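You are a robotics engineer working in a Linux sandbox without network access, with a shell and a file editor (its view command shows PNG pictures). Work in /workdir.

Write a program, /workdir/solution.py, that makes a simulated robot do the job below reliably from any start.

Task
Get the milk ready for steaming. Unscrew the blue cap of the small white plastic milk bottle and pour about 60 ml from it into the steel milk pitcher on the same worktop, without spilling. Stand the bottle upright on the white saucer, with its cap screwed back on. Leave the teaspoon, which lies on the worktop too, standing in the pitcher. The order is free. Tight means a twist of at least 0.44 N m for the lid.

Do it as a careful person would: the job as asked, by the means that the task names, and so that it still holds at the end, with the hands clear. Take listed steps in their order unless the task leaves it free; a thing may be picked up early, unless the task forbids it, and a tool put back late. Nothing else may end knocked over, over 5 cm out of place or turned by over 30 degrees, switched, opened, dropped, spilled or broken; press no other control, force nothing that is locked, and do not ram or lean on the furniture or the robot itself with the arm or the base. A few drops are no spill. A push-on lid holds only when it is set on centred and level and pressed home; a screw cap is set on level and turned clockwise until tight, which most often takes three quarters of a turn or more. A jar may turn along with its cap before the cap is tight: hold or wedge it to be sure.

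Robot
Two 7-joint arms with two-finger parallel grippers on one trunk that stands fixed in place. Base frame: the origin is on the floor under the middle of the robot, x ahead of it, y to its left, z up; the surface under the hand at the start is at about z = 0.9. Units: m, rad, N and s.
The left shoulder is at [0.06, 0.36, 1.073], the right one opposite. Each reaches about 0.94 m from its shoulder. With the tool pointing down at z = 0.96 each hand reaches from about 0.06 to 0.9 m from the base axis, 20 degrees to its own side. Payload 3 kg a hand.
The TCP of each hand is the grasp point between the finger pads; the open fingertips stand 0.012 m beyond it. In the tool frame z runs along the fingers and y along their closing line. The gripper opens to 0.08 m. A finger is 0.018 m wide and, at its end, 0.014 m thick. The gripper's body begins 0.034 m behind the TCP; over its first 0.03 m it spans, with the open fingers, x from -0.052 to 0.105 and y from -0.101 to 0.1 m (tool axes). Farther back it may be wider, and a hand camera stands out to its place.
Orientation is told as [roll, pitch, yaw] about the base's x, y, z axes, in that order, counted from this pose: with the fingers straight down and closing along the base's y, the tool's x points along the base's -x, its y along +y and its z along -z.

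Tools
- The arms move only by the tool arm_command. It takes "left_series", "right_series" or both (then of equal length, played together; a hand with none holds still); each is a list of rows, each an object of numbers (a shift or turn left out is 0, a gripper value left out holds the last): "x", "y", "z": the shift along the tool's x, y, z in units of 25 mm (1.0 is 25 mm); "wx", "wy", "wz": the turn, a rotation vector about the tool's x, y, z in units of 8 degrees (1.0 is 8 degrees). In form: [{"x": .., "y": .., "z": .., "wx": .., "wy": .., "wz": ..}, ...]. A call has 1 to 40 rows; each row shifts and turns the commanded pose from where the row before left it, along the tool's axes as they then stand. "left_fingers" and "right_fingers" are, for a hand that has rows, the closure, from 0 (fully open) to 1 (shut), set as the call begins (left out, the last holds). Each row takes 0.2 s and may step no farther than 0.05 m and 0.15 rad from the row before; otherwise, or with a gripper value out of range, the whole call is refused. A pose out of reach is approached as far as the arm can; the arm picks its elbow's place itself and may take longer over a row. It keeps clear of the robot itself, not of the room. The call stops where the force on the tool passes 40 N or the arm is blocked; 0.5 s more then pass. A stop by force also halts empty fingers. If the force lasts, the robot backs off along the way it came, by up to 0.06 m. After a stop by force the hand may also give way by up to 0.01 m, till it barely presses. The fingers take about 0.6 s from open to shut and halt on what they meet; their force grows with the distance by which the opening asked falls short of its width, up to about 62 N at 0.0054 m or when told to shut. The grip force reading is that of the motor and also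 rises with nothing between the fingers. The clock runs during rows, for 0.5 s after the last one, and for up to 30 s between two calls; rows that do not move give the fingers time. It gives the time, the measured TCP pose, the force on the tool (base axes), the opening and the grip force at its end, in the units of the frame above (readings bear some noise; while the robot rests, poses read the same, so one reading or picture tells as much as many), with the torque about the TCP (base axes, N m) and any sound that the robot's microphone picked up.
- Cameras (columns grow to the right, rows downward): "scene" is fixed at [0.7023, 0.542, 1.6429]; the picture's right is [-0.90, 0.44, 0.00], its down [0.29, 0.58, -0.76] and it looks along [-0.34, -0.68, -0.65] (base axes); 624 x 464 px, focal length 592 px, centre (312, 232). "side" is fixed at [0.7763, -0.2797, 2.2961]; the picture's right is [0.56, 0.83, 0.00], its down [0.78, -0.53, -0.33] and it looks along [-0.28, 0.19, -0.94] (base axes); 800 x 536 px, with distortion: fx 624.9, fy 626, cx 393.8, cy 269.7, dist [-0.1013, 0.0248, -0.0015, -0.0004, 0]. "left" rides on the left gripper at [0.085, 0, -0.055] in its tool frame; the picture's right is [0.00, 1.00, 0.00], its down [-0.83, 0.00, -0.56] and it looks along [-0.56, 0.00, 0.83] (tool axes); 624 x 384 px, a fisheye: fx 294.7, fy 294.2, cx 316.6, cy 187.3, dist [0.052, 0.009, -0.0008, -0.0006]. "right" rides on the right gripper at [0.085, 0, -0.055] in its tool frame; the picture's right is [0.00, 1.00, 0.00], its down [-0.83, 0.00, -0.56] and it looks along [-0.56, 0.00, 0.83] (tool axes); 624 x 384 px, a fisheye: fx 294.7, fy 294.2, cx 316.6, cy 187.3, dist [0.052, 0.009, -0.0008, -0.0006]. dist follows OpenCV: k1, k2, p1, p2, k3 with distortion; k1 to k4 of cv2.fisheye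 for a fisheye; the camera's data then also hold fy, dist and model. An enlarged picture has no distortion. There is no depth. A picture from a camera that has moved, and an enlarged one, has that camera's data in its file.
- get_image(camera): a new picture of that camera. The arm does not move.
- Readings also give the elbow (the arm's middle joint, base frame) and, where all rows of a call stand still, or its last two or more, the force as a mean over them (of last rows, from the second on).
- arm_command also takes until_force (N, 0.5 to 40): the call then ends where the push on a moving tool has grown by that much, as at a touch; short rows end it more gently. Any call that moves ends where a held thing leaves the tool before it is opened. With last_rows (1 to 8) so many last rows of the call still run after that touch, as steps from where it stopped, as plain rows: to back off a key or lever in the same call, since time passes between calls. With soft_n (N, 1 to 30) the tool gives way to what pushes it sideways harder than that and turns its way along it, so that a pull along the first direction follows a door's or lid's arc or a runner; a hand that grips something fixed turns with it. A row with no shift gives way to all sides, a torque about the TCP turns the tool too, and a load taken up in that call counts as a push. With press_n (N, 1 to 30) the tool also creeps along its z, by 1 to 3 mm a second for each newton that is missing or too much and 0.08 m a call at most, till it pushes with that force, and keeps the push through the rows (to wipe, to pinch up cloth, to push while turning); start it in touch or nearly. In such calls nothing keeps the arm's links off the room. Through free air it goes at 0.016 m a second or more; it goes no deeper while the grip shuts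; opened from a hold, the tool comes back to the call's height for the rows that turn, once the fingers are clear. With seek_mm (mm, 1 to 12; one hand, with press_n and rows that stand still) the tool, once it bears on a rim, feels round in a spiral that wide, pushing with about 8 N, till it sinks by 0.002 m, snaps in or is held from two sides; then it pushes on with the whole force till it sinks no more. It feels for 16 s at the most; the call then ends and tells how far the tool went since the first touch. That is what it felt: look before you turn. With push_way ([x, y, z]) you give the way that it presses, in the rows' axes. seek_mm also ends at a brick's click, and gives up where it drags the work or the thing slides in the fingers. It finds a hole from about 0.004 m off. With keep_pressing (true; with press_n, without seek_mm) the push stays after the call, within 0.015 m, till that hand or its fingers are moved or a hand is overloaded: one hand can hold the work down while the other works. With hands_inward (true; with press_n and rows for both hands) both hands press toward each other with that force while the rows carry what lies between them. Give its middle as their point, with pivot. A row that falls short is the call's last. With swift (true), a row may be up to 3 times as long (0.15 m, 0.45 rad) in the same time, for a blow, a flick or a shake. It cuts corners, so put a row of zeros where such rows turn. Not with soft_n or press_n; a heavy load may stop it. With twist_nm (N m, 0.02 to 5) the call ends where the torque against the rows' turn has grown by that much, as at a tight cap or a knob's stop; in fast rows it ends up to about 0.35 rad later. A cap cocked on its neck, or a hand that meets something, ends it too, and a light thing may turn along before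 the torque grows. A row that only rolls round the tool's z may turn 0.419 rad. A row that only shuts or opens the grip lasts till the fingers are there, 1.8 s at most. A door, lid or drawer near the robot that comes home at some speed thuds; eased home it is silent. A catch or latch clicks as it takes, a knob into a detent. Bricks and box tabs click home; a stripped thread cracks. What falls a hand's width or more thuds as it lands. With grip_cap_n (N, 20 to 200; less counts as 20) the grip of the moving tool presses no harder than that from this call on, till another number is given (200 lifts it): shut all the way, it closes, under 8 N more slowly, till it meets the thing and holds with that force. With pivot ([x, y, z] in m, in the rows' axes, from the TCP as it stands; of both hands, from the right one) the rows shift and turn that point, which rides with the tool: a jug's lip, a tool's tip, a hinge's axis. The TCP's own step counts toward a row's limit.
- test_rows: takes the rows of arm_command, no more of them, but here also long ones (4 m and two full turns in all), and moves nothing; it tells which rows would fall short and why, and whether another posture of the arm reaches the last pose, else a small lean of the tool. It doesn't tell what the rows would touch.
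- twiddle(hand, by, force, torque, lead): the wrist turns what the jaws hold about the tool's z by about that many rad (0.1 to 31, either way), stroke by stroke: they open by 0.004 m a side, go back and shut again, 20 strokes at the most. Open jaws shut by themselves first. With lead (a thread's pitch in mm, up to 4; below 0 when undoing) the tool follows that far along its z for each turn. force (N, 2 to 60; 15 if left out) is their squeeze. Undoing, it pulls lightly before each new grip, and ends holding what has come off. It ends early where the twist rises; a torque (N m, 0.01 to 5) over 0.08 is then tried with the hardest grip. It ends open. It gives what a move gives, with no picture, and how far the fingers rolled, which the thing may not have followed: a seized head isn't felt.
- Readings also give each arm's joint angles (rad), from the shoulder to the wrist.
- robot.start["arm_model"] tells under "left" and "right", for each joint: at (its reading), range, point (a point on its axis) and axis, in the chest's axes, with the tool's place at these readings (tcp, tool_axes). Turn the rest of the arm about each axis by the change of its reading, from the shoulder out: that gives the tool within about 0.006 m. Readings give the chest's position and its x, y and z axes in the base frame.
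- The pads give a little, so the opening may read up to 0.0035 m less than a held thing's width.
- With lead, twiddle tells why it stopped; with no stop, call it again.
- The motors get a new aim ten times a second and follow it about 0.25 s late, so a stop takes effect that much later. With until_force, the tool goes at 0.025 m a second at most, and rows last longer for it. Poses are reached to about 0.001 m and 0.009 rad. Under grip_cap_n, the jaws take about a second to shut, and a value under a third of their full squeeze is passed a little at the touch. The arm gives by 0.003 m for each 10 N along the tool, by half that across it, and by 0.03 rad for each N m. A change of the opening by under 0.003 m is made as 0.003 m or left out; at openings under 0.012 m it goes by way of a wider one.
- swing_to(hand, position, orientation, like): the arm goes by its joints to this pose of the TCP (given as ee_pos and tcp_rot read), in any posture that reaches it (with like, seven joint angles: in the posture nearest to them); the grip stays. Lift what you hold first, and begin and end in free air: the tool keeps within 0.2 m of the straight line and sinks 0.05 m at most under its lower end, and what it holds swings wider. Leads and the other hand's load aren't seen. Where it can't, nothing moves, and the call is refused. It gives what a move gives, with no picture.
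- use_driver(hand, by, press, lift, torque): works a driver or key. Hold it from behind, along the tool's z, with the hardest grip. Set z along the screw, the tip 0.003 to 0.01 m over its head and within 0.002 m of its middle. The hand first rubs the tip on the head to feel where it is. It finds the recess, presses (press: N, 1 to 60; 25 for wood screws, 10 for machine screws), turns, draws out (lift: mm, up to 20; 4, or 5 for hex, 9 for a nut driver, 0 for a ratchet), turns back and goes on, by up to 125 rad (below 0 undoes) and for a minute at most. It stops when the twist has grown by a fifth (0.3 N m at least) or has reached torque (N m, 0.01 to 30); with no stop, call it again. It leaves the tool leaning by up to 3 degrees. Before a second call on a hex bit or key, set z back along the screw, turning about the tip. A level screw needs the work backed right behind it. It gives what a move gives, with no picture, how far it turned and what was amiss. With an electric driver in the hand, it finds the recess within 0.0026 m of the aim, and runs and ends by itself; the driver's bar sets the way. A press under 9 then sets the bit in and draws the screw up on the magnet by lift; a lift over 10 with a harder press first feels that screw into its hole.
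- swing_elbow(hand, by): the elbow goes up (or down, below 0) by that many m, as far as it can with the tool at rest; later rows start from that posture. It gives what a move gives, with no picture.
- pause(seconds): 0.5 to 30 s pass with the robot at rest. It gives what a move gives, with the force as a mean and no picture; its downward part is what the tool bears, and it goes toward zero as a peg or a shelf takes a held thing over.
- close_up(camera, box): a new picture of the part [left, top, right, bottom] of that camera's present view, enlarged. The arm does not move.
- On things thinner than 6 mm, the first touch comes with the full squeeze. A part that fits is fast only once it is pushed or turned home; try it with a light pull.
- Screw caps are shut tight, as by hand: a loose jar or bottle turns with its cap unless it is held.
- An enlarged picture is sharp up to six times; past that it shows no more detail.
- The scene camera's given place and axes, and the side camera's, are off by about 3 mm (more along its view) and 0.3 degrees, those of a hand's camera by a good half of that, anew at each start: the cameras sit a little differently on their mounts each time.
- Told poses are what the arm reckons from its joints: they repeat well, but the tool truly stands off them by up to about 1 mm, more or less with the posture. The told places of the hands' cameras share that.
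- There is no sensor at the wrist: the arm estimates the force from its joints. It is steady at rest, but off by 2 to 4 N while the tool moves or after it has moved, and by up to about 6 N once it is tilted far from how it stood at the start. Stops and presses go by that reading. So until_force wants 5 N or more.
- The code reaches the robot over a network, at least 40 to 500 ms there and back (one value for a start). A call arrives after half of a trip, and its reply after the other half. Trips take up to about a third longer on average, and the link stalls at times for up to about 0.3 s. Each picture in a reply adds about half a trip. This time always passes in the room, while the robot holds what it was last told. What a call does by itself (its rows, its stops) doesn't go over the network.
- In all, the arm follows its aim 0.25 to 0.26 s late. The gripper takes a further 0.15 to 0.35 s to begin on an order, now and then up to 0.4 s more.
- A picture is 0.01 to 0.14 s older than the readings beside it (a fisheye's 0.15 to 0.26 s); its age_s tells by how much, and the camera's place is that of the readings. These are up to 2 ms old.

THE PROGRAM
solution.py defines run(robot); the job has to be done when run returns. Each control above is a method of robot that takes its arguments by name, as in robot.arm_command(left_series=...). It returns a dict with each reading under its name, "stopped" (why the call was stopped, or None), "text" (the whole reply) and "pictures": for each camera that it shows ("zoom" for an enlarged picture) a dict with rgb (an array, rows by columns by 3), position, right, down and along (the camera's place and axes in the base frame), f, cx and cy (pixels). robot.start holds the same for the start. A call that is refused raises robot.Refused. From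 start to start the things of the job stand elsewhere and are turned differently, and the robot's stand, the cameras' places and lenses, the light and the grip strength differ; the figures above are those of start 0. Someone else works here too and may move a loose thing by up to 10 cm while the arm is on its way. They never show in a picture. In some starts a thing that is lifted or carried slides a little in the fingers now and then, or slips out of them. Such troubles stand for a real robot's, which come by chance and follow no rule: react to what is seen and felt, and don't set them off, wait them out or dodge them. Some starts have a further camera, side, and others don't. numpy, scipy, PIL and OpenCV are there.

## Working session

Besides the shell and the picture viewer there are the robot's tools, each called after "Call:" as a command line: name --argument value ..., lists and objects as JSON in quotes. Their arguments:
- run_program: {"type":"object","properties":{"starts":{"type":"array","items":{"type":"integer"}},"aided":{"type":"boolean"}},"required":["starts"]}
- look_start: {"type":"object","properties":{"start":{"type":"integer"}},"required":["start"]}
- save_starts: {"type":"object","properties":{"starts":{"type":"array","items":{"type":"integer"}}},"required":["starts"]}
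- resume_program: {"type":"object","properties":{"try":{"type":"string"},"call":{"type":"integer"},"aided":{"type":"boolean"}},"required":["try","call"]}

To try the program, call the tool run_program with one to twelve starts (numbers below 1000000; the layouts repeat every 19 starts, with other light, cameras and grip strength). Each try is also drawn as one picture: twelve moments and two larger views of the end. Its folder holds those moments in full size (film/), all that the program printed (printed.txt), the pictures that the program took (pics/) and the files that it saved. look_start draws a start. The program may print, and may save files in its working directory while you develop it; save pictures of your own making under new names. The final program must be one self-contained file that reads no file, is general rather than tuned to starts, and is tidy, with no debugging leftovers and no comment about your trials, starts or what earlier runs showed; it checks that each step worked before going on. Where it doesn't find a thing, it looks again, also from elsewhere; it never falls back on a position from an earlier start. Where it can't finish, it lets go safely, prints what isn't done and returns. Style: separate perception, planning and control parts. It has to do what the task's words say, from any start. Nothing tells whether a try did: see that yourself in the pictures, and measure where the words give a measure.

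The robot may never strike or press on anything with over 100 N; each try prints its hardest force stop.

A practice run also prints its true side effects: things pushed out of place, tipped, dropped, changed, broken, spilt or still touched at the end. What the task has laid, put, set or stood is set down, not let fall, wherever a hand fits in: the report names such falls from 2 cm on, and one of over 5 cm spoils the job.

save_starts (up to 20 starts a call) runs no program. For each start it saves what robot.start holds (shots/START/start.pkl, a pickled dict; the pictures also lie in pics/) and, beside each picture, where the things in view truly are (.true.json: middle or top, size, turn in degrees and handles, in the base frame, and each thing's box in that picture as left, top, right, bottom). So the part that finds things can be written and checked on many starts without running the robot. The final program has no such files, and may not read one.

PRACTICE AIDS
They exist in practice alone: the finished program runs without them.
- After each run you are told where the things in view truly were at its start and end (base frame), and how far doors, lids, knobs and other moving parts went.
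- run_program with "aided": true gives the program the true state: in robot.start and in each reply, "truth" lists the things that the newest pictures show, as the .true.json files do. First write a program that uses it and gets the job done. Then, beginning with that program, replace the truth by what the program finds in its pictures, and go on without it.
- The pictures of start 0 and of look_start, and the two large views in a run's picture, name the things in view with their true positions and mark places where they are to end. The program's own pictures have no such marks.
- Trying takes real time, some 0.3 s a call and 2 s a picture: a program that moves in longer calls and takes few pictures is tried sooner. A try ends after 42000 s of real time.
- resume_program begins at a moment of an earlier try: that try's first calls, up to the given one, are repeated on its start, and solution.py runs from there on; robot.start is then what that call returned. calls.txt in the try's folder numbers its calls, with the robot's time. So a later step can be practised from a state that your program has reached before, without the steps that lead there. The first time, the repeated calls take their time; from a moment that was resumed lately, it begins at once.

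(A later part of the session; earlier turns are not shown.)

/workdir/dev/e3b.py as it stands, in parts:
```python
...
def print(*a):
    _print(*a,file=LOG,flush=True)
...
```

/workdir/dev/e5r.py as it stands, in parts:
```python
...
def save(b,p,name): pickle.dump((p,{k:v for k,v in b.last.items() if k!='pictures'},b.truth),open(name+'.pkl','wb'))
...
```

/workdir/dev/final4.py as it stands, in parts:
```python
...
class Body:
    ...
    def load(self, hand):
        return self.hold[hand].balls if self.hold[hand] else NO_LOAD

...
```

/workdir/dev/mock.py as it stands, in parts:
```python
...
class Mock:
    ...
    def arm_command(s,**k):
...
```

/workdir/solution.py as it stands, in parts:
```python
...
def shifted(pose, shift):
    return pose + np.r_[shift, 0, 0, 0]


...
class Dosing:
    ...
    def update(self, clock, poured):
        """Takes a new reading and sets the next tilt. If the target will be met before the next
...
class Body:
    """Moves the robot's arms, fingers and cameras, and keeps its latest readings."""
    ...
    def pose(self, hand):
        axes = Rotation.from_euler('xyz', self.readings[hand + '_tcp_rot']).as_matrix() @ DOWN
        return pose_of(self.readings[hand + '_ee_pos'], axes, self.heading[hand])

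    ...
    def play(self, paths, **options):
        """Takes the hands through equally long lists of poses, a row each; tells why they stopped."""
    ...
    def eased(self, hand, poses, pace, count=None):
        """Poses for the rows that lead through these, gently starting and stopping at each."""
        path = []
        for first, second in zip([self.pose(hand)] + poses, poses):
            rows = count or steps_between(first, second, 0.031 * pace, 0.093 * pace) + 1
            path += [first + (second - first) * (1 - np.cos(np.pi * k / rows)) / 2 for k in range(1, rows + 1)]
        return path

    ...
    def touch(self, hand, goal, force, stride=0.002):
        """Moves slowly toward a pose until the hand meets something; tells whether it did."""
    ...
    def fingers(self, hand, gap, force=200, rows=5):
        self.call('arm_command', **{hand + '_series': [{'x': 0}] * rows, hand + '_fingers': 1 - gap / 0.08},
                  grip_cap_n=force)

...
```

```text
truly, at the start (base frame, m): milk bottle middle [0.553, -0.094, 0.976], turned -108.0 degrees; milk pitcher middle [0.438, 0.192, 0.948], turned 124.0 degrees; saucer middle [0.695, -0.093, 0.909], turned -69.0 degrees; teaspoon middle [0.9, 0.065, 0.907], turned 165.0 degrees; steam wand middle [0.571, 0.375, 1.104], turned to 42.0 degrees (shut 0.0, open 65.0); power button middle [0.595, 0.455, 1.164], slid to -0.0 (shut 0.0, open 0.002); espresso button middle [0.621, 0.467, 1.164], slid to -0.0 (shut 0.0, open 0.002); long coffee button middle [0.646, 0.479, 1.164], slid to -0.0 (shut 0.0, open 0.002); steam dial middle [0.637, 0.465, 1.123], turned to 0.0 degrees (shut 0.0, open -60.0); rinse button middle [0.672, 0.49, 1.164], slid to -0.0 (shut 0.0, open 0.002); lid middle [0.553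, -0.094, 1.048], turned -109.0 degrees; hopper lid middle [0.56, 0.656, 1.222], turned 25.0 degrees; water tank middle [0.514, 0.555, 1.0], turned 25.0 degrees; drip grid middle [0.656, 0.423, 0.932], turned 25.0 degrees; chocolate syrup lid middle [0.388, -0.484, 1.104], turned to 163.0 degrees (shut 0.0, open 165.0); coffee machine middle [0.578, 0.593, 1.063], turned 25.0 degrees
truly, at the end (base frame, m): milk bottle middle [0.695, -0.093, 0.987], turned 179.0 degrees; milk pitcher middle [0.438, 0.192, 0.948], turned 124.0 degrees; saucer middle [0.695, -0.093, 0.909], turned -69.0 degrees; teaspoon middle [0.438, 0.21, 0.967], turned -144.0 degrees; syrup cap middle [0.453, -0.619, 1.202], turned 130.0 degrees; chocolate syrup lid middle [0.388, -0.484, 1.104], turned to 163.0 degrees (shut 0.0, open 165.0); hopper lid middle [0.56, 0.656, 1.222], turned 25.0 degrees; power button middle [0.595, 0.455, 1.164], slid to -0.0 (shut 0.0, open 0.002); espresso button middle [0.621, 0.467, 1.164], slid to -0.0 (shut 0.0, open 0.002); long coffee button middle [0.646, 0.479, 1.164], slid to -0.0 (shut 0.0, open 0.002); steam wand middle [0.571, 0.375, 1.104], turned to 42.0 degrees (shut 0.0, open 65.0); syrup bottle middle [0.453, -0.619, 1.054], turned 130.0 degrees; rinse button middle [0.672, 0.49, 1.164], slid to -0.0 (shut 0.0, open 0.002); steam dial middle [0.637, 0.465, 1.123], turned to 0.0 degrees (shut 0.0, open -60.0); chocolate syrup bottle middle [0.407, -0.523, 1.003], turned 116.0 degrees; coffee machine middle [0.578, 0.593, 1.063], turned 25.0 degrees
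truly, parts that move: steam wand turns from 0 (shut) to 65 (open) degrees: 42 at the start, 42 to 42 on the way, 42 at the end; power button slides from 0 (shut) to 2 (open) mm: -0 at the start, -0 to -0 on the way, -0 at the end; espresso button slides from 0 (shut) to 2 (open) mm: -0 at the start, -0 to -0 on the way, -0 at the end; long coffee button slides from 0 (shut) to 2 (open) mm: -0 at the start, -0 to -0 on the way, -0 at the end; steam dial turns from 0 (shut) to -60 (open) degrees: 0 at the start, 0 to 0 on the way, 0 at the end; rinse button slides from 0 (shut) to 2 (open) mm: -0 at the start, -0 to -0 on the way, -0 at the end; chocolate syrup lid turns from 0 (shut) to 165 (open) degrees: 163 at the start, 163 to 163 on the way, 163 at the end; top island drawer slides from 0 (shut) to 420 (open) mm: 0 at the start, 0 to 0 on the way, 0 at the end

start 114018: the program ran to its end; ended at 399 s after 213 calls; force stops 0; side effects: none; picture: runs/036_start114018/film.png
truly, at the start (base frame, m): milk bottle middle [0.504, -0.16, 0.976], turned 158.0 degrees; milk pitcher middle [0.389, 0.07, 0.948], turned -78.0 degrees; saucer middle [0.677, -0.321, 0.909], turned 20.0 degrees; teaspoon middle [0.53, 0.197, 0.907], turned 35.0 degrees; lid middle [0.504, -0.16, 1.048], turned 158.0 degrees; steam wand middle [0.521, 0.375, 1.104], turned to 42.0 degrees (shut 0.0, open 65.0); power button middle [0.545, 0.455, 1.164], slid to -0.0 (shut 0.0, open 0.002); chocolate syrup lid middle [0.338, -0.484, 1.104], turned to 163.0 degrees (shut 0.0, open 165.0); espresso button middle [0.571, 0.467, 1.164], slid to -0.0 (shut 0.0, open 0.002); long coffee button middle [0.596, 0.479, 1.164], slid to -0.0 (shut 0.0, open 0.002);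 steam dial middle [0.587, 0.465, 1.123], turned to 0.0 degrees (shut 0.0, open -60.0); stemmed glass middle [0.405, -0.415, 0.981], turned 90.0 degrees; rinse button middle [0.621, 0.491, 1.164], slid to -0.0 (shut 0.0, open 0.002); syrup cap middle [0.403, -0.619, 1.202], turned 130.0 degrees; chocolate syrup bottle middle [0.357, -0.523, 1.003], turned 116.0 degrees; shot glass middle [0.561, -0.459, 0.934], turned 20.0 degrees
truly, at the end (base frame, m): milk bottle middle [0.677, -0.321, 0.987], turned 90.0 degrees; milk pitcher middle [0.388, 0.07, 0.948], turned -79.0 degrees; saucer middle [0.677, -0.321, 0.909], turned 20.0 degrees; teaspoon middle [0.395, 0.045, 0.967], turned 114.0 degrees; syrup cap middle [0.403, -0.619, 1.202], turned 130.0 degrees; chocolate syrup lid middle [0.338, -0.484, 1.104], turned to 163.0 degrees (shut 0.0, open 165.0); power button middle [0.545, 0.455, 1.164], slid to -0.0 (shut 0.0, open 0.002); espresso button middle [0.571, 0.467, 1.164], slid to -0.0 (shut 0.0, open 0.002); long coffee button middle [0.596, 0.479, 1.164], slid to -0.0 (shut 0.0, open 0.002); rinse button middle [0.621, 0.491, 1.164], slid to -0.0 (shut 0.0, open 0.002); steam wand middle [0.521, 0.375, 1.104], turned to 42.0 degrees (shut 0.0, open 65.0); steam dial middle [0.587, 0.465, 1.123], turned to 0.0 degrees (shut 0.0, open -60.0); syrup bottle middle [0.403, -0.619, 1.054], turned 130.0 degrees; coffee machine middle [0.528, 0.593, 1.063], turned 25.0 degrees; chocolate syrup bottle middle [0.357, -0.523, 1.003], turned 116.0 degrees; stemmed glass middle [0.405, -0.415, 0.981], turned 90.0 degrees
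truly, parts that move: steam wand turns from 0 (shut) to 65 (open) degrees: 42 at the start, 42 to 42 on the way, 42 at the end; power button slides from 0 (shut) to 2 (open) mm: -0 at the start, -0 to -0 on the way, -0 at the end; chocolate syrup lid turns from 0 (shut) to 165 (open) degrees: 163 at the start, 163 to 163 on the way, 163 at the end; espresso button slides from 0 (shut) to 2 (open) mm: -0 at the start, -0 to -0 on the way, -0 at the end; long coffee button slides from 0 (shut) to 2 (open) mm: -0 at the start, -0 to -0 on the way, -0 at the end; steam dial turns from 0 (shut) to -60 (open) degrees: 0 at the start, 0 to 0 on the way, 0 at the end; rinse button slides from 0 (shut) to 2 (open) mm: -0 at the start, -0 to -0 on the way, -0 at the end; top island drawer slides from 0 (shut) to 420 (open) mm: 0 at the start, 0 to 0 on the way, 0 at the end
Trouble: the left hand did not get where it was sent (it fell short)
```

```bash
cd /workdir/dev; python3 chk.py 036 | cut -c1-95; grep -H "Not done" ../runs/036_*/printed.txt; cat ../runs/036_start114000/calls.txt | awk '{print $1,$2,substr($4,1,5)}' | sed -n 20,150p | tr '\n' ';'; ls ../runs/036_start114000/film
```

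```text
114000 rim fit 0.71 level 47.9 -> 62.4 mm  poured 59.6 ml  min fit 0.62 n 18 twiddles 2 Trouble
114002 rim fit 0.74 level 48.6 -> 62.9 mm  poured 58.5 ml  min fit 0.65 n 14 twiddles 2 
114006 rim fit 0.74 level 48.1 -> 62.4 mm  poured 58.7 ml  min fit 0.72 n 14 twiddles 2 Trouble
114007 rim fit 0.80 level 48.9 -> 62.9 mm  poured 57.1 ml  min fit 0.77 n 12 twiddles 2 
114008 rim fit 0.81 level 47.6 -> 62.5 mm  poured 61.3 ml  min fit 0.69 n 14 twiddles 2 
114009 rim fit 0.86 level 48.4 -> 63.2 mm  poured 60.5 ml  min fit 0.70 n 15 twiddles 2 
114012 rim fit 0.78 level 47.7 -> 62.5 mm  poured 60.9 ml  min fit 0.62 n 14 twiddles 2 
114013 rim fit 0.75 level 48.1 -> 61.7 mm  poured 56.1 ml  min fit 0.55 n 12 twiddles 2 Trouble
114015 rim fit 0.75 level 48.8 -> 63.8 mm  poured 61.0 ml  min fit 0.59 n 13 twiddles 2 
114016 rim fit 0.86 level 48.8 -> 62.7 mm  poured 56.8 ml  min fit 0.73 n 11 twiddles 2 
114018 rim fit 0.78 level 47.3 -> 61.9 mm  poured 60.4 ml  min fit 0.50 n 18 twiddles 2 Trouble
95007 rim fit 0.77 level 48.1 -> 61.9 mm  poured 56.8 ml  min fit 0.54 n 14 twiddles 2 Trouble:
20 21.8 close;21 21.9 get_i;22 22.1 close;23 46.6 arm_c;24 46.8 test_;25 50.8 arm_c;26 50.8 get_i;27 51.0 close;28 53.0 arm_c;29 54.6 arm_c;30 54.7 get_i;31 54.9 close;32 58.5 arm_c;33 61.9 arm_c;34 63.5 arm_c;35 63.6 get_i;36 63.7 close;37 64.0 test_;38 64.4 test_;39 65.8 arm_c;40 67.9 pause;41 69.7 arm_c;42 69.8 test_;43 71.2 arm_c;44 71.3 get_i;45 71.4 close;46 71.6 close;47 71.9 test_;48 73.3 arm_c;49 75.7 arm_c;50 75.8 get_i;51 75.9 close;52 77.6 arm_c;53 79.2 arm_c;54 79.3 get_i;55 79.4 close;56 83.1 arm_c;57 86.5 arm_c;58 88.1 arm_c;59 88.2 get_i;60 88.3 close;61 88.7 test_;62 89.0 test_;63 94.4 arm_c;64 94.5 get_i;65 94.6 close;66 96.0 arm_c;67 96.8 arm_c;68 105.3 arm_c;69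 106.7 arm_c;70 108.9 arm_c;71 112.1 arm_c;72 135.2 twidd;73 136.8 arm_c;74 141.0 arm_c;75 141.1 get_i;76 141.3 close;77 141.7 get_i;78 141.8 close;79 144.2 arm_c;80 145.1 test_;81 148.6 arm_c;82 148.8 test_;83 155.0 arm_c;84 155.1 get_i;85 155.2 close;86 158.8 arm_c;87 158.8 get_i;88 159.0 close;89 159.2 get_i;90 159.5 close;91 161.3 arm_c;92 161.4 close;93 163.3 arm_c;94 163.3 close;95 164.4 arm_c;96 164.5 close;97 165.6 arm_c;98 165.7 close;99 166.7 arm_c;100 166.8 close;101 167.9 arm_c;102 168.0 close;103 169.0 arm_c;104 169.1 close;105 170.2 arm_c;106 170.3 close;107 171.3 arm_c;108 171.4 close;109 172.5 arm_c;110 172.6 close;111 173.7 arm_c;112 173.7 close;113 174.8 arm_c;114 174.9 close;115 175.9 arm_c;116 176.0 close;117 177.1 arm_c;118 177.2 close;119 178.3 arm_c;120 178.4 close;121 179.5 arm_c;122 179.6 close;123 182.3 arm_c;124 182.4 close;125 185.4 arm_c;126 188.8 arm_c;127 195.5 arm_c;128 199.5 arm_c;129 201.3 arm_c;130 201.4 get_i;131 201.6 close;132 201.9 get_i;133 202.3 close;134 202.6 get_i;135 202.7 close;136 203.0 get_i;137 203.2 close;138 205.6 arm_c;139 208.9 arm_c;140 236.8 twidd;141 240.0 arm_c;142 240.1 get_i;143 240.3 close;144 241.9 arm_c;145 243.1 arm_c;146 244.9 arm_c;147 246.3 arm_c;148 248.3 pause;149 249.7 arm_c;150 251.9 pause;00_0s.png
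01_22s.png
02_64s.png
03_83s.png
04_105s.png
05_144s.png
06_182s.png
07_237s.png
08_278s.png
09_337s.png
10_426s.png
11_500s.png
```

View /workdir/runs/036_start114000/film.png

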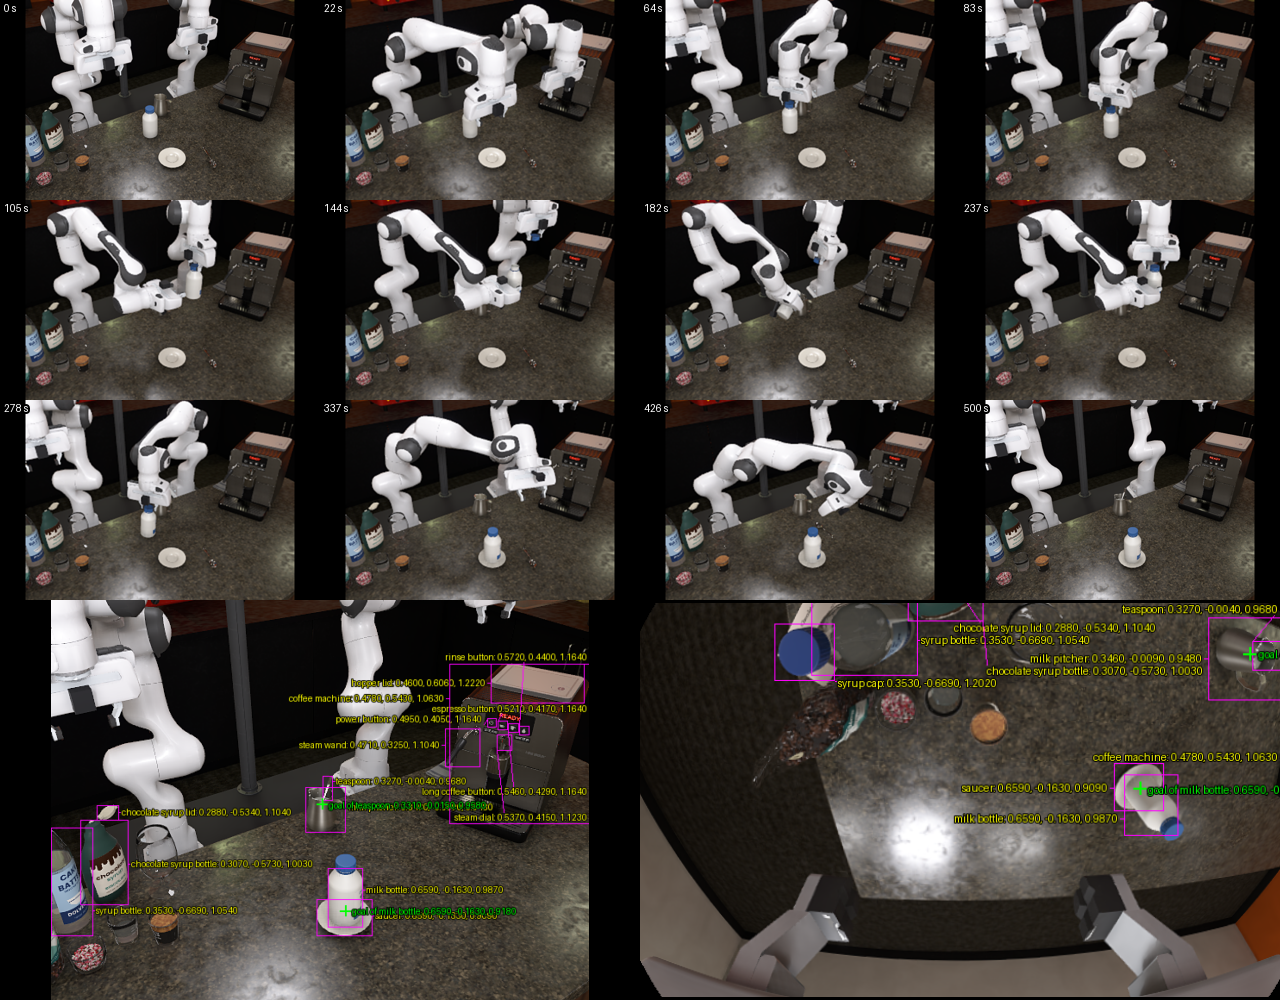

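```bash
cd /workdir/dev; awk '{print $1,$2,substr($4,1,7)}' ../runs/036_start114000/calls.txt | sed -n 140,185p | tr '\n' ';'; echo; cat build.sh; cat wrap.py | head -60; cat x7.py | head -40; ls ../runs/036_start114000/pics | grep png | awk -F_ '$1>150 && $1<215' | tr '\n' ' '
```

```text
140 236.8 twiddle;141 240.0 arm_com;142 240.1 get_ima;143 240.3 close_u;144 241.9 arm_com;145 243.1 arm_com;146 244.9 arm_com;147 246.3 arm_com;148 248.3 pause;149 249.7 arm_com;150 251.9 pause;151 253.3 arm_com;152 254.6 arm_com;153 256.9 pause;154 258.2 arm_com;155 259.5 arm_com;156 261.6 pause;157 263.0 arm_com;158 271.9 arm_com;159 272.2 test_ro;160 272.5 test_ro;161 276.4 arm_com;162 276.5 get_ima;163 276.6 close_u;164 278.4 arm_com;165 280.1 arm_com;166 282.1 arm_com;167 283.5 arm_com;168 290.3 arm_com;169 290.5 test_ro;170 294.9 arm_com;171 295.0 get_ima;172 295.1 close_u;173 295.3 close_u;174 297.2 arm_com;175 298.8 arm_com;176 298.8 get_ima;177 299.0 close_u;178 302.6 arm_com;179 306.0 arm_com;180 307.6 arm_com;181 307.7 get_ima;182 307.8 close_u;183 308.2 test_ro;184 308.5 test_ro;185 312.1 arm_com;
#!/bin/bash
# build.sh [extra dev files...]  (no args = final, clean)
cd /workdir/dev; cat s_?.py "$@" > ../solution.py; python3 -c "import ast;ast.parse(open('/workdir/solution.py').read())"; wc -l ../solution.py


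# ---------------------------------------------------------------- dev only
import pickle, traceback, time, sys
np.set_printoptions(precision=4, suppress=True, linewidth=220)
LOG = open('log.txt', 'w')
def log(*a): print(*a, file=LOG, flush=True)
TRUTH = {}
class Proxy:
    def __init__(s, r): s.r = r; s.start = r.start; s.Refused = r.Refused; s.n = 0; s.last = r.start; s.shown = {}; s.note(r.start)
    def note(s, o):
        for t in o.get('truth') or []:
            TRUTH[t['name']] = t
            if t['name'] in ('milk bottle', 'lid', 'teaspoon', 'milk pitcher', 'saucer'):
                k = (t['centre'], t['yaw'], t['tilt'])
                if s.shown.get(t['name']) != k: s.shown[t['name']] = k; log('      T', t['name'], *k)
    def __getattr__(s, name):
        def f(**kw):
            s.n += 1
            fr = [x.name for x in traceback.extract_stack() if x.name in vars(Job)]
            short = {k: (len(v) if k.endswith('series') else np.round(v, 3).tolist() if isinstance(v, float) else v) for k, v in kw.items()}
            try: o = getattr(s.r, name)(**kw)
            except Exception as e: log(s.n, name, short, 'REFUSED', e); raise
            if name == 'test_rows':
                if 'short' in o['text']: log(s.n, 'test', o['text'][:200])
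                return o
            if 'left_ee_pos' in o: s.last = o
            l = s.last
            hs = [h for h in HANDS if h + '_series' in kw or kw.get('hand') == h]
            log(s.n, f"t={l['clock']:.1f}", '/'.join(fr[-2:]), name, str(short).replace("'", '').replace('_series', ''), *[f"| {h[0]} {l[h+'_ee_pos']} {l[h+'_tcp_rot']} F{l[h+'_contact_force']} g{l[h+'_finger_gap']} {l[h+'_gripper_force']} el{np.round(l[h+'_elbow'],2).tolist()}" for h in hs], '| STOP ' + str(o['stopped']) if o.get('stopped') else '')
            if name == 'twiddle' or o.get('stopped') or 'sound' in o['text']: log('   ', {k: v for k, v in o.items() if k not in ('text', 'pictures', 'truth', 'clock', 'stopped') and not any(w in k for w in ('chest', 'joint', 'elbow', 'left_', 'right_'))}, [l[h + '_ft_torque'] for h in hs])
            s.note(o)
            return o
        return f
_seen = Body.seen
def seen(self, picture, hand):
    v = _seen(self, picture, hand); v.n = self.robot.n
    pickle.dump(dict(pic=picture, hand=hand, trim=self.trim[hand], free=np.packbits(v.free), pose={h: self.pose(h) for h in HANDS}, gap={h: self.gap(h) for h in HANDS}, truth={k: t for k, t in TRUTH.items() if k in ('milk bottle', 'lid', 'teaspoon', 'milk pitcher', 'saucer')}, clock=self.readings['clock'], state=self.state(), where=[x.name for x in traceback.extract_stack() if x.name in vars(Job)], places=dict(JOB[0].places), job={k: (set(v) if isinstance(v, set) else list(v) if isinstance(v, list) else v) for k, v in vars(JOB[0]).items() if k in ('in_doubt', 'levels', 'cap_is_tight', 'spoon_grip')}, hold={h: k and (k.name, k.axes, k.origin) for h, k in self.hold.items()}), open(f'v{v.n:03d}.pkl', 'wb'))
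    return v
Body.seen = seen
JOB = []
_init = Job.__init__
def init(self, robot): _init(self, robot); JOB.append(self)
Job.__init__ = init
_refine = refine
def refine(name, view, place):
    p, f = _refine(name, view, place)
    if JOB[0].planner.room: log('   refine', name, p, round(f, 2))
    return p, f
_held = locate_held
def locate_held(name, view, axes, origin, hinge):
    a, o, f = _held(name, view, axes, origin, hinge)
    log('   held', name, 'shift', ((o - origin) * 1e3).round(1), 'swing', round(np.degrees(Rotation.from_matrix(a @ axes.T).as_rotvec() @ hinge), 1), 'at', o, 'fit', round(f, 2)); return a, o, f
_ml = milk_level
def milk_level(*a):
    h, sc = _ml(*a); b = JOB[0].body; log('   level', round(h * 1e3, 1), 'ml', round(milk_below(h), 1), 'score', round(sc, 2), 'tilt', round(np.degrees(np.arccos(b.hold['right'].place(b.pose('right'))[0][2, 2])), 1), 't', b.readings['clock']); return h, sc
_hc = handle_contrast
def handle_contrast(*a):
    c = _hc(*a); log('   contrast', c); return c
_trouble = Trouble.__init__
def run(robot):
    try:
        job = resumed(robot, '026_start40003', 62 if robot.start['clock'] < 150 else 93); body = job.body
        body.move('right', shifted(body.pose('right'), 0.07 * Z), pace=0.6)
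        mouth = np.array([0.49, -0.22, 1.10]); hold = body.hold['right']
        at = lambda deg, up=0.0: hold.pose_for(mouth + up * Z, 0.8951, np.radians(deg))
        body.move('right', at(20, 0.08), pace=0.6)
        body.play({'right': [at(d, np.interp(d, [20, 90], [0.08, -0.02])) for d in np.linspace(20, 125, 19)[1:]] + [at(125, -0.02)] * 14})
        log(body.pose('right'), at(125, -0.02))
    except Exception: log(traceback.format_exc()); print(traceback.format_exc()[-300:])
151_left.png 152_zoom.png 153_left.png 154_zoom.png 155_left.png 156_zoom.png 157_left.png 158_zoom.png 165_left.png 166_zoom.png 187_left.png 188_zoom.png 198_right.png 199_zoom.png 200_zoom.png 203_right.png 204_zoom.png 208_right.png 209_zoom.png 214_right.png 
```

```bash
cd /workdir/dev; cat > probe.py <<'E'
import numpy as np
def show(tag,o):
    print(tag,o['clock'],o.get('stopped'))
    for h in 'left','right':
        print('  ',h,*[o[h+k] for k in ('_ee_pos','_tcp_rot','_contact_force','_ft_torque','_finger_gap','_gripper_force','_joint angles','_elbow')])
def run(robot):
    show('at resume',robot.start)
    print(robot.start.get('text','')[:600])
    for c in 'scene','left','right','side':
        try: robot.get_image(camera=c)
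        except Exception as e: print(e)
E
cp probe.py ../solution.py
```

```text
(no output)
```

Call:
resume_program --try "036_start114000" --call 147

```text
start 114000: the program ran to its end; ended at 247 s after 4 calls; force stops 1, the hardest at 55 N; side effects: milk is still touched; milk/cap is still touched; picture: runs/037_start114000/film.png
truly, at the start (base frame, m): milk bottle middle [0.46, -0.156, 0.976], turned -157.0 degrees; milk pitcher middle [0.346, -0.009, 0.948], turned -156.0 degrees; saucer middle [0.659, -0.163, 0.909], turned 23.0 degrees; teaspoon middle [0.736, -0.018, 0.907], turned -20.0 degrees; steam wand middle [0.471, 0.325, 1.104], turned to 42.0 degrees (shut 0.0, open 65.0); lid middle [0.46, -0.156, 1.048], turned -158.0 degrees; power button middle [0.495, 0.405, 1.164], slid to -0.0 (shut 0.0, open 0.002); chocolate syrup lid middle [0.288, -0.534, 1.104], turned to 163.0 degrees (shut 0.0, open 165.0); espresso button middle [0.521, 0.417, 1.164], slid to -0.0 (shut 0.0, open 0.002); long coffee button middle [0.546, 0.429, 1.164], slid to -0.0 (shut 0.0, open 0.002); steam dial middle [0.537, 0.415, 1.123], turned to 0.0 degrees (shut 0.0, open -60.0); stemmed glass middle [0.355, -0.465, 0.981], turned 90.0 degrees; rinse button middle [0.572, 0.44, 1.164], slid to -0.0 (shut 0.0, open 0.002); shot glass middle [0.511, -0.509, 0.934], turned 20.0 degrees
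truly, at the end (base frame, m): milk bottle middle [0.517, 0.02, 1.164], turned 171.0 degrees; milk pitcher middle [0.346, -0.009, 0.948], turned -156.0 degrees; saucer middle [0.659, -0.163, 0.909], turned 23.0 degrees; teaspoon middle [0.736, -0.018, 0.907], turned -20.0 degrees; lid middle [0.516, 0.025, 1.236], turned 171.0 degrees; steam wand middle [0.471, 0.325, 1.104], turned to 42.0 degrees (shut 0.0, open 65.0); power button middle [0.495, 0.405, 1.164], slid to -0.0 (shut 0.0, open 0.002); espresso button middle [0.521, 0.417, 1.164], slid to -0.0 (shut 0.0, open 0.002); steam dial middle [0.537, 0.415, 1.123], turned to 0.0 degrees (shut 0.0, open -60.0); long coffee button middle [0.546, 0.429, 1.164], slid to -0.0 (shut 0.0, open 0.002); drip grid middle [0.556, 0.373, 0.932], turned 25.0 degrees; rinse button middle [0.572, 0.44, 1.164], slid to -0.0 (shut 0.0, open 0.002)
truly, parts that move: steam wand turns from 0 (shut) to 65 (open) degrees: 42 at the start, 42 to 42 on the way, 42 at the end; power button slides from 0 (shut) to 2 (open) mm: -0 at the start, -0 to -0 on the way, -0 at the end; chocolate syrup lid turns from 0 (shut) to 165 (open) degrees: 163 at the start, 163 to 163 on the way, 163 at the end; espresso button slides from 0 (shut) to 2 (open) mm: -0 at the start, -0 to -0 on the way, -0 at the end; long coffee button slides from 0 (shut) to 2 (open) mm: -0 at the start, -0 to -0 on the way, -0 at the end; steam dial turns from 0 (shut) to -60 (open) degrees: 0 at the start, 0 to 0 on the way, 0 at the end; rinse button slides from 0 (shut) to 2 (open) mm: -0 at the start, -0 to -0 on the way, -0 at the end
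at resume 246.3 stopped in row 5 (right hand): the force on the tool passed its limit at 55 N (the readings are from after the stop); the commanded pose is now the measured one
   left [0.5133, 0.0247, 1.2408] [-0.033, -0.019, -0.595] [2.0, -1.8, 2.4] [0.2, 0.29, 0.14] 0.0403 41.5 [0.321, -0.002, 0.302, 1.641, 0.033, 1.484, 0.024] [0.126, 0.3121, 1.389]
   right [0.5123, 0.0152, 1.148] [-0.263, -1.496, 1.854] [-1.6, -1.8, -4.7] [0.22, 0.01, -0.54] 0.0798 1.1 [0.396, -0.033, 0.023, 2.271, 1.768, 1.213, -2.278] [0.1259, -0.331, 1.3918]
clock: 246.3
left_ee_pos: [0.5133, 0.0247, 1.2408]
left_tcp_rot: [-0.033, -0.019, -0.595]
left_contact_force: [2.0, -1.8, 2.4]
left_ft_torque: [0.2, 0.29, 0.14]
left_finger_gap: 0.0403
left_gripper_force: 41.5
left_joint angles: [0.321, -0.002, 0.302, 1.641, 0.033, 1.484, 0.024]
left_elbow: [0.126, 0.3121, 1.389]
right_ee_pos: [0.5123, 0.0152, 1.148]
right_tcp_rot: [-0.263, -1.496, 1.854]
right_contact_force: [-1.6, -1.8, -4.7]
right_ft_torque: [0.22, 0.01, -0.54]
right_finger_gap: 0.0798
right_gripper_force: 1.1
right_joint angles: [0.396, -0.033, 0.023, 2.271, 1.768, 1.213, -2.278]
right_elb
```

```bash
cd /workdir/dev; cp final4.py ../solution.py; ls ../runs | tail -2; ls ../runs/037*/pics | tail
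```

```text
036_start95007
037_start114000
172_scene.json
172_scene.png
173_left.json
173_left.png
174_right.json
174_right.png
175_side.json
175_side.png
```

```bash
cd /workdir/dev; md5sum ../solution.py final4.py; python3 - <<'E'
from PIL import Image, ImageDraw
import glob
fs=['036_start114000/pics/165_left']+['037_start114000/pics/'+n for n in ('172_scene','173_left','174_right')]
S=Image.new('RGB',(1248,850))
for n,f in enumerate(fs):
    im=Image.open('/workdir/runs/'+f+'.png').convert('RGB'); ImageDraw.Draw(im).text((2,2),f,fill='yellow'); S.paste(im,(n%2*624,n//2*466))
S.save('out/c.png')
for f in ('036_start114000/pics/157_left','036_start114000/pics/165_left'):
    import json; print(json.load(open('/workdir/runs/'+f+'.json'))['position'])
E
```

```text
4be08970b6d99f4f79a4565145d10f1b  ../solution.py
4be08970b6d99f4f79a4565145d10f1b  final4.py
[0.4535, 0.0458, 1.3857]
[0.4458, 0.0918, 1.2934]
```

View /workdir/dev/out/c.png

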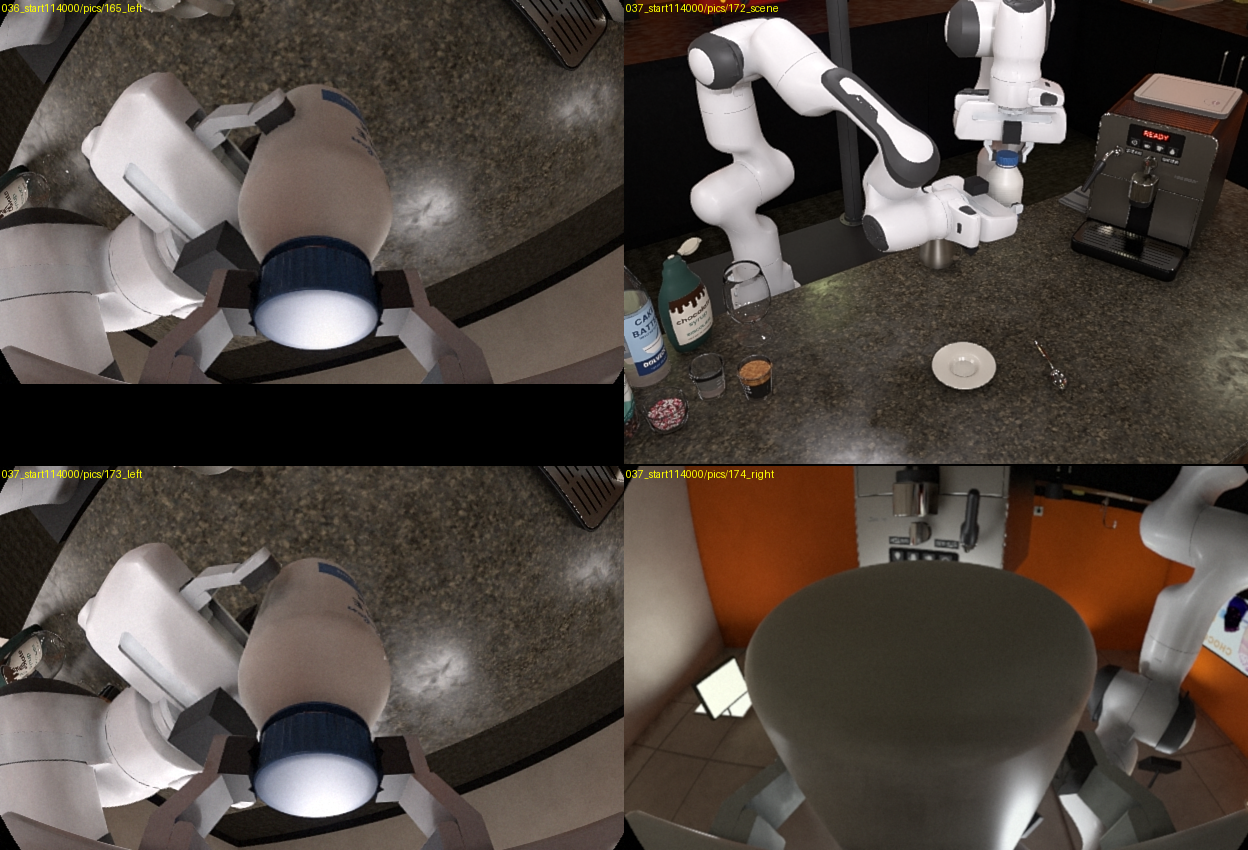

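```bash
cd /workdir/dev; cat > probe.py <<'E'
import numpy as np
def show(tag,o):
    print(tag,o['clock'],(o.get('stopped') or '')[:70])
    for h in 'left','right':
        print('  ',h[0],*[o[h+k] for k in ('_ee_pos','_tcp_rot','_contact_force','_ft_torque','_finger_gap','_gripper_force')])
def run(robot):
    show('at resume',robot.start)
    for c in 'left','right':
        robot.get_image(camera=c)
    for k in range(5):
        o=robot.arm_command(right_series=[{'z':-0.1}]*2+[{'z':0}]*2); show(k,o)
        if k in (1,4): robot.get_image(camera='right')
E
cp probe.py ../solution.py
```

```text
(no output)
```

Call:
resume_program --try "036_start114000" --call 146

```text
start 114000: the program ran to its end; ended at 252 s after 9 calls; force stops 0; side effects: milk is still touched; milk/cap is still touched; picture: runs/038_start114000/film.png
truly, at the start (base frame, m): milk bottle middle [0.46, -0.156, 0.976], turned -157.0 degrees; milk pitcher middle [0.346, -0.009, 0.948], turned -156.0 degrees; saucer middle [0.659, -0.163, 0.909], turned 23.0 degrees; teaspoon middle [0.736, -0.018, 0.907], turned -20.0 degrees; steam wand middle [0.471, 0.325, 1.104], turned to 42.0 degrees (shut 0.0, open 65.0); lid middle [0.46, -0.156, 1.048], turned -158.0 degrees; power button middle [0.495, 0.405, 1.164], slid to -0.0 (shut 0.0, open 0.002); chocolate syrup lid middle [0.288, -0.534, 1.104], turned to 163.0 degrees (shut 0.0, open 165.0); espresso button middle [0.521, 0.417, 1.164], slid to -0.0 (shut 0.0, open 0.002); long coffee button middle [0.546, 0.429, 1.164], slid to -0.0 (shut 0.0, open 0.002); steam dial middle [0.537, 0.415, 1.123], turned to 0.0 degrees (shut 0.0, open -60.0); stemmed glass middle [0.355, -0.465, 0.981], turned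 90.0 degrees; rinse button middle [0.572, 0.44, 1.164], slid to -0.0 (shut 0.0, open 0.002); shot glass middle [0.511, -0.509, 0.934], turned 20.0 degrees
truly, at the end (base frame, m): milk bottle middle [0.52, 0.03, 1.164], turned 169.0 degrees; milk pitcher middle [0.346, -0.009, 0.948], turned -156.0 degrees; saucer middle [0.659, -0.163, 0.909], turned 23.0 degrees; teaspoon middle [0.736, -0.018, 0.907], turned -20.0 degrees; lid middle [0.519, 0.033, 1.236], turned 171.0 degrees; steam wand middle [0.471, 0.325, 1.104], turned to 42.0 degrees (shut 0.0, open 65.0); power button middle [0.495, 0.405, 1.164], slid to -0.0 (shut 0.0, open 0.002); espresso button middle [0.521, 0.417, 1.164], slid to -0.0 (shut 0.0, open 0.002); steam dial middle [0.537, 0.415, 1.123], turned to 0.0 degrees (shut 0.0, open -60.0); long coffee button middle [0.546, 0.429, 1.164], slid to -0.0 (shut 0.0, open 0.002); drip grid middle [0.556, 0.373, 0.932], turned 25.0 degrees; rinse button middle [0.572, 0.44, 1.164], slid to -0.0 (shut 0.0, open 0.002)
truly, parts that move: steam wand turns from 0 (shut) to 65 (open) degrees: 42 at the start, 42 to 42 on the way, 42 at the end; power button slides from 0 (shut) to 2 (open) mm: -0 at the start, -0 to -0 on the way, -0 at the end; chocolate syrup lid turns from 0 (shut) to 165 (open) degrees: 163 at the start, 163 to 163 on the way, 163 at the end; espresso button slides from 0 (shut) to 2 (open) mm: -0 at the start, -0 to -0 on the way, -0 at the end; long coffee button slides from 0 (shut) to 2 (open) mm: -0 at the start, -0 to -0 on the way, -0 at the end; steam dial turns from 0 (shut) to -60 (open) degrees: 0 at the start, 0 to 0 on the way, 0 at the end; rinse button slides from 0 (shut) to 2 (open) mm: -0 at the start, -0 to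 -0 on the way, -0 at the end
at resume 244.9 
   l [0.5204, 0.0449, 1.2404] [0.002, -0.012, -0.581] [6.3, 0.7, 2.6] [0.07, -0.2, 0.03] 0.0403 41.1
   r [0.5189, 0.0416, 1.1474] [-0.974, -1.559, 2.552] [-8.3, 0.4, -5.4] [0.11, 0.16, -0.6] 0.0787 0.1
0 246.5 
   l [0.5196, 0.043, 1.2409] [-0.005, -0.016, -0.579] [6.0, -2.6, 4.8] [-0.34, 0.04, 0.17] 0.0403 41.1
   r [0.5179, 0.039, 1.1478] [-0.655, -1.553, 2.231] [-6.4, 5.1, -5.9] [0.15, 0.09, -0.58] 0.079 0.1
1 247.9 
   l [0.5188, 0.0405, 1.241] [-0.014, -0.019, -0.581] [5.1, -8.6, 6.0] [-0.37, 0.04, 0.22] 0.0403 41.1
   r [0.5173, 0.036, 1.148] [-0.525, -1.548, 2.103] [-5.3, 10.2, -6.4] [-0.24, 0.21, -0.5] 0.079 0.0
2 249.4 
   l [0.5182, 0.0392, 1.2413] [-0.019, -0.021, -0.588] [5.4, -11.6, 3.3] [-0.61, 0.15, -0.04] 0.0403 41.3
   r [0.517, 0.0334, 1.1482] [-0.455, -1.543, 2.042] [-5.4, 13.2, -6.9] [-0.43, 0.13, -0.32] 0.079 0.1
3 250.8 
   l [0.5173, 0.0371, 1.241] [-0.024, -0.023, -0.593] [4.7, -15.9, 3.7] [-0.73, 0.29, -0.15] 0.0403 41.2
   r [0.5155, 0.03, 1.1481] [-0.306, -1.536, 1.897] [-4.3, 17.3, -5.7] [-0.6, 0.12, -0.31] 0.0794 0.0
4 252.2 
   l [0.5166, 0.0354, 1.241] [-0.03, -0.023, -0.602] [5.3, -21.1, 3.6] [-0.69, 0.47, -0.38] 0.0403 41.0
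   r [0.515, 0.0271, 1.1482] [-0.278, -1.529, 1.876] [-3.1, 21.4, -5.7] [-0.92, 0.11, 0.01] 0.0794 0.1
```

```bash
cd /workdir/dev; cp final4.py ../solution.py; ls ../runs/038*/pics | grep png | tail -5
```

```text
171_left.png
172_right.png
175_right.png
180_right.png
```

```bash
cd /workdir/dev
cat > x8.py <<'E'

def run(robot):
    body = Body(robot); body.heading.update(left=-0.58, right=np.pi / 2)
    def show(tag):
        r = body.readings
        print(tag, 'L', r['left_ee_pos'], r['left_contact_force'], 'R', r['right_ee_pos'], r['right_contact_force'], r['right_finger_gap'])
    L, R = body.pose('left'), body.pose('right')
    def test(tag):
        show(tag)
        hit = body.touch('right', shifted(R, -0.025 * Y), 10.0, 0.004); show('   caught' if hit else '   FREE')
        if hit: body.play({'right': body.eased('right', [R], 0.5) + [R]})
        return not hit
    def go(hand, *poses):
        for p in poses:
            s = body.play({hand: body.eased(hand, [p], 0.4) + [p]}); show('      ' + str(s)[:50])
    X = np.eye(3)[0]
    tricks = {
        'plain': lambda: None,
        'regrip': lambda: (body.fingers('right', 0.072, 20), body.fingers('right', 0.08)),
        'spin': lambda: go('left', L + [0, 0, 0, 0.25, 0, 0], L - [0, 0, 0, 0.25, 0, 0], L),
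        'side': lambda: go('right', shifted(R, 0.008 * X), shifted(R, -0.008 * X), R),
        'updown': lambda: go('right', shifted(R, -0.01 * Z), shifted(R, 0.01 * Z), R),
        'ahead': lambda: go('right', shifted(R, 0.006 * Y), R)}
    for name in ORDER:
        tricks[name]()
        if test(name): break
ORDER = ['plain', 'regrip', 'side', 'spin', 'updown', 'ahead']
E
./build.sh x8.py
```

```text
1905 ../solution.py
```

Call:
resume_program --try "036_start114000" --call 146

```text
start 114000: the program ran to its end; ended at 275 s after 15 calls; force stops 0; side effects: milk/cap is still touched; picture: runs/039_start114000/film.png
truly, at the start (base frame, m): milk bottle middle [0.46, -0.156, 0.976], turned -157.0 degrees; milk pitcher middle [0.346, -0.009, 0.948], turned -156.0 degrees; saucer middle [0.659, -0.163, 0.909], turned 23.0 degrees; teaspoon middle [0.736, -0.018, 0.907], turned -20.0 degrees; steam wand middle [0.471, 0.325, 1.104], turned to 42.0 degrees (shut 0.0, open 65.0); lid middle [0.46, -0.156, 1.048], turned -158.0 degrees; power button middle [0.495, 0.405, 1.164], slid to -0.0 (shut 0.0, open 0.002); chocolate syrup lid middle [0.288, -0.534, 1.104], turned to 163.0 degrees (shut 0.0, open 165.0); espresso button middle [0.521, 0.417, 1.164], slid to -0.0 (shut 0.0, open 0.002); long coffee button middle [0.546, 0.429, 1.164], slid to -0.0 (shut 0.0, open 0.002); steam dial middle [0.537, 0.415, 1.123], turned to 0.0 degrees (shut 0.0, open -60.0); stemmed glass middle [0.355, -0.465, 0.981], turned 90.0 degrees; rinse button middle [0.572, 0.44, 1.164], slid to -0.0 (shut 0.0, open 0.002); shot glass middle [0.511, -0.509, 0.934], turned 20.0 degrees
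truly, at the end (base frame, m): milk bottle middle [0.522, 0.042, 1.163], turned 171.0 degrees; milk pitcher middle [0.346, -0.009, 0.948], turned -156.0 degrees; saucer middle [0.659, -0.163, 0.909], turned 23.0 degrees; teaspoon middle [0.736, -0.018, 0.907], turned -20.0 degrees; lid middle [0.522, 0.042, 1.235], turned 171.0 degrees; steam wand middle [0.471, 0.325, 1.104], turned to 42.0 degrees (shut 0.0, open 65.0); power button middle [0.495, 0.405, 1.164], slid to -0.0 (shut 0.0, open 0.002); espresso button middle [0.521, 0.417, 1.164], slid to -0.0 (shut 0.0, open 0.002); steam dial middle [0.537, 0.415, 1.123], turned to 0.0 degrees (shut 0.0, open -60.0); long coffee button middle [0.546, 0.429, 1.164], slid to -0.0 (shut 0.0, open 0.002); rinse button middle [0.572, 0.44, 1.164], slid to -0.0 (shut 0.0, open 0.002); drip grid middle [0.556, 0.373, 0.932], turned 25.0 degrees
truly, parts that move: steam wand turns from 0 (shut) to 65 (open) degrees: 42 at the start, 42 to 42 on the way, 42 at the end; power button slides from 0 (shut) to 2 (open) mm: -0 at the start, -0 to -0 on the way, -0 at the end; chocolate syrup lid turns from 0 (shut) to 165 (open) degrees: 163 at the start, 163 to 163 on the way, 163 at the end; espresso button slides from 0 (shut) to 2 (open) mm: -0 at the start, -0 to -0 on the way, -0 at the end; long coffee button slides from 0 (shut) to 2 (open) mm: -0 at the start, -0 to -0 on the way, -0 at the end; steam dial turns from 0 (shut) to -60 (open) degrees: 0 at the start, 0 to 0 on the way, 0 at the end; rinse button slides from 0 (shut) to 2 (open) mm: -0 at the start, -0 to -0 on the way, -0 at the end
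plain L [0.5204, 0.0449, 1.2404] [6.3, 0.7, 2.6] R [0.5189, 0.0416, 1.1474] [-8.3, 0.4, -5.4] 0.0787
   caught L [0.5191, 0.0417, 1.2406] [-0.1, 0.1, 0.3] R [0.5171, 0.0374, 1.1477] [-1.5, 1.1, -3.2] 0.079
regrip L [0.5205, 0.0423, 1.2399] [6.9, 0.2, -2.7] R [0.5191, 0.0382, 1.1468] [-6.7, -1.6, -0.3] 0.0794
   caught L [0.5185, 0.0367, 1.2403] [2.8, 1.0, 0.1] R [0.5166, 0.0318, 1.1472] [-4.1, 0.0, -2.3] 0.0798
      None L [0.5246, 0.0433, 1.241] [18.4, 10.8, -0.7] R [0.5246, 0.0415, 1.148] [-17.7, -11.1, -3.4] 0.0798
      None L [0.5198, 0.0413, 1.2405] [3.4, 9.2, 0.2] R [0.516, 0.0393, 1.1474] [-4.8, -11.8, -4.3] 0.0798
      None L [0.5213, 0.0431, 1.2407] [6.2, 13.7, 2.4] R [0.5188, 0.0407, 1.1481] [-7.9, -14.7, -3.8] 0.0802
side L [0.5213, 0.0431, 1.2407] [6.2, 13.7, 2.4] R [0.5188, 0.0407, 1.1481] [-7.9, -14.7, -3.8] 0.0802
   caught L [0.518, 0.0339, 1.2404] [3.3, -2.1, -0.5] R [0.5164, 0.0274, 1.1474] [-4.0, -0.7, -2.7] 0.0798
      None L [0.5191, 0.0419, 1.2412] [6.2, 4.1, -0.1] R [0.5186, 0.0401, 1.1479] [-7.4, -7.4, -3.9] 0.0794
      None L [0.5182, 0.0434, 1.2387] [4.1, 2.4, -2.3] R [0.5208, 0.0399, 1.1489] [-3.2, -5.5, -2.3] 0.0802
      None L [0.5196, 0.0435, 1.2404] [0.6, 0.4, -1.8] R [0.52, 0.0414, 1.1488] [-1.3, -2.4, -2.0] 0.0802
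spin L [0.5196, 0.0435, 1.2404] [0.6, 0.4, -1.8] R [0.52, 0.0414, 1.1488] [-1.3, -2.4, -2.0] 0.0802
   FREE L [0.5195, 0.0434, 1.2404] [0.5, -0.5, -2.8] R [0.5189, 0.0175, 1.1461] [-1.4, -1.3, -0.4] 0.0802
```

```bash
cd /workdir/dev; cp final4.py ../solution.py
```

```text
(no output)
```

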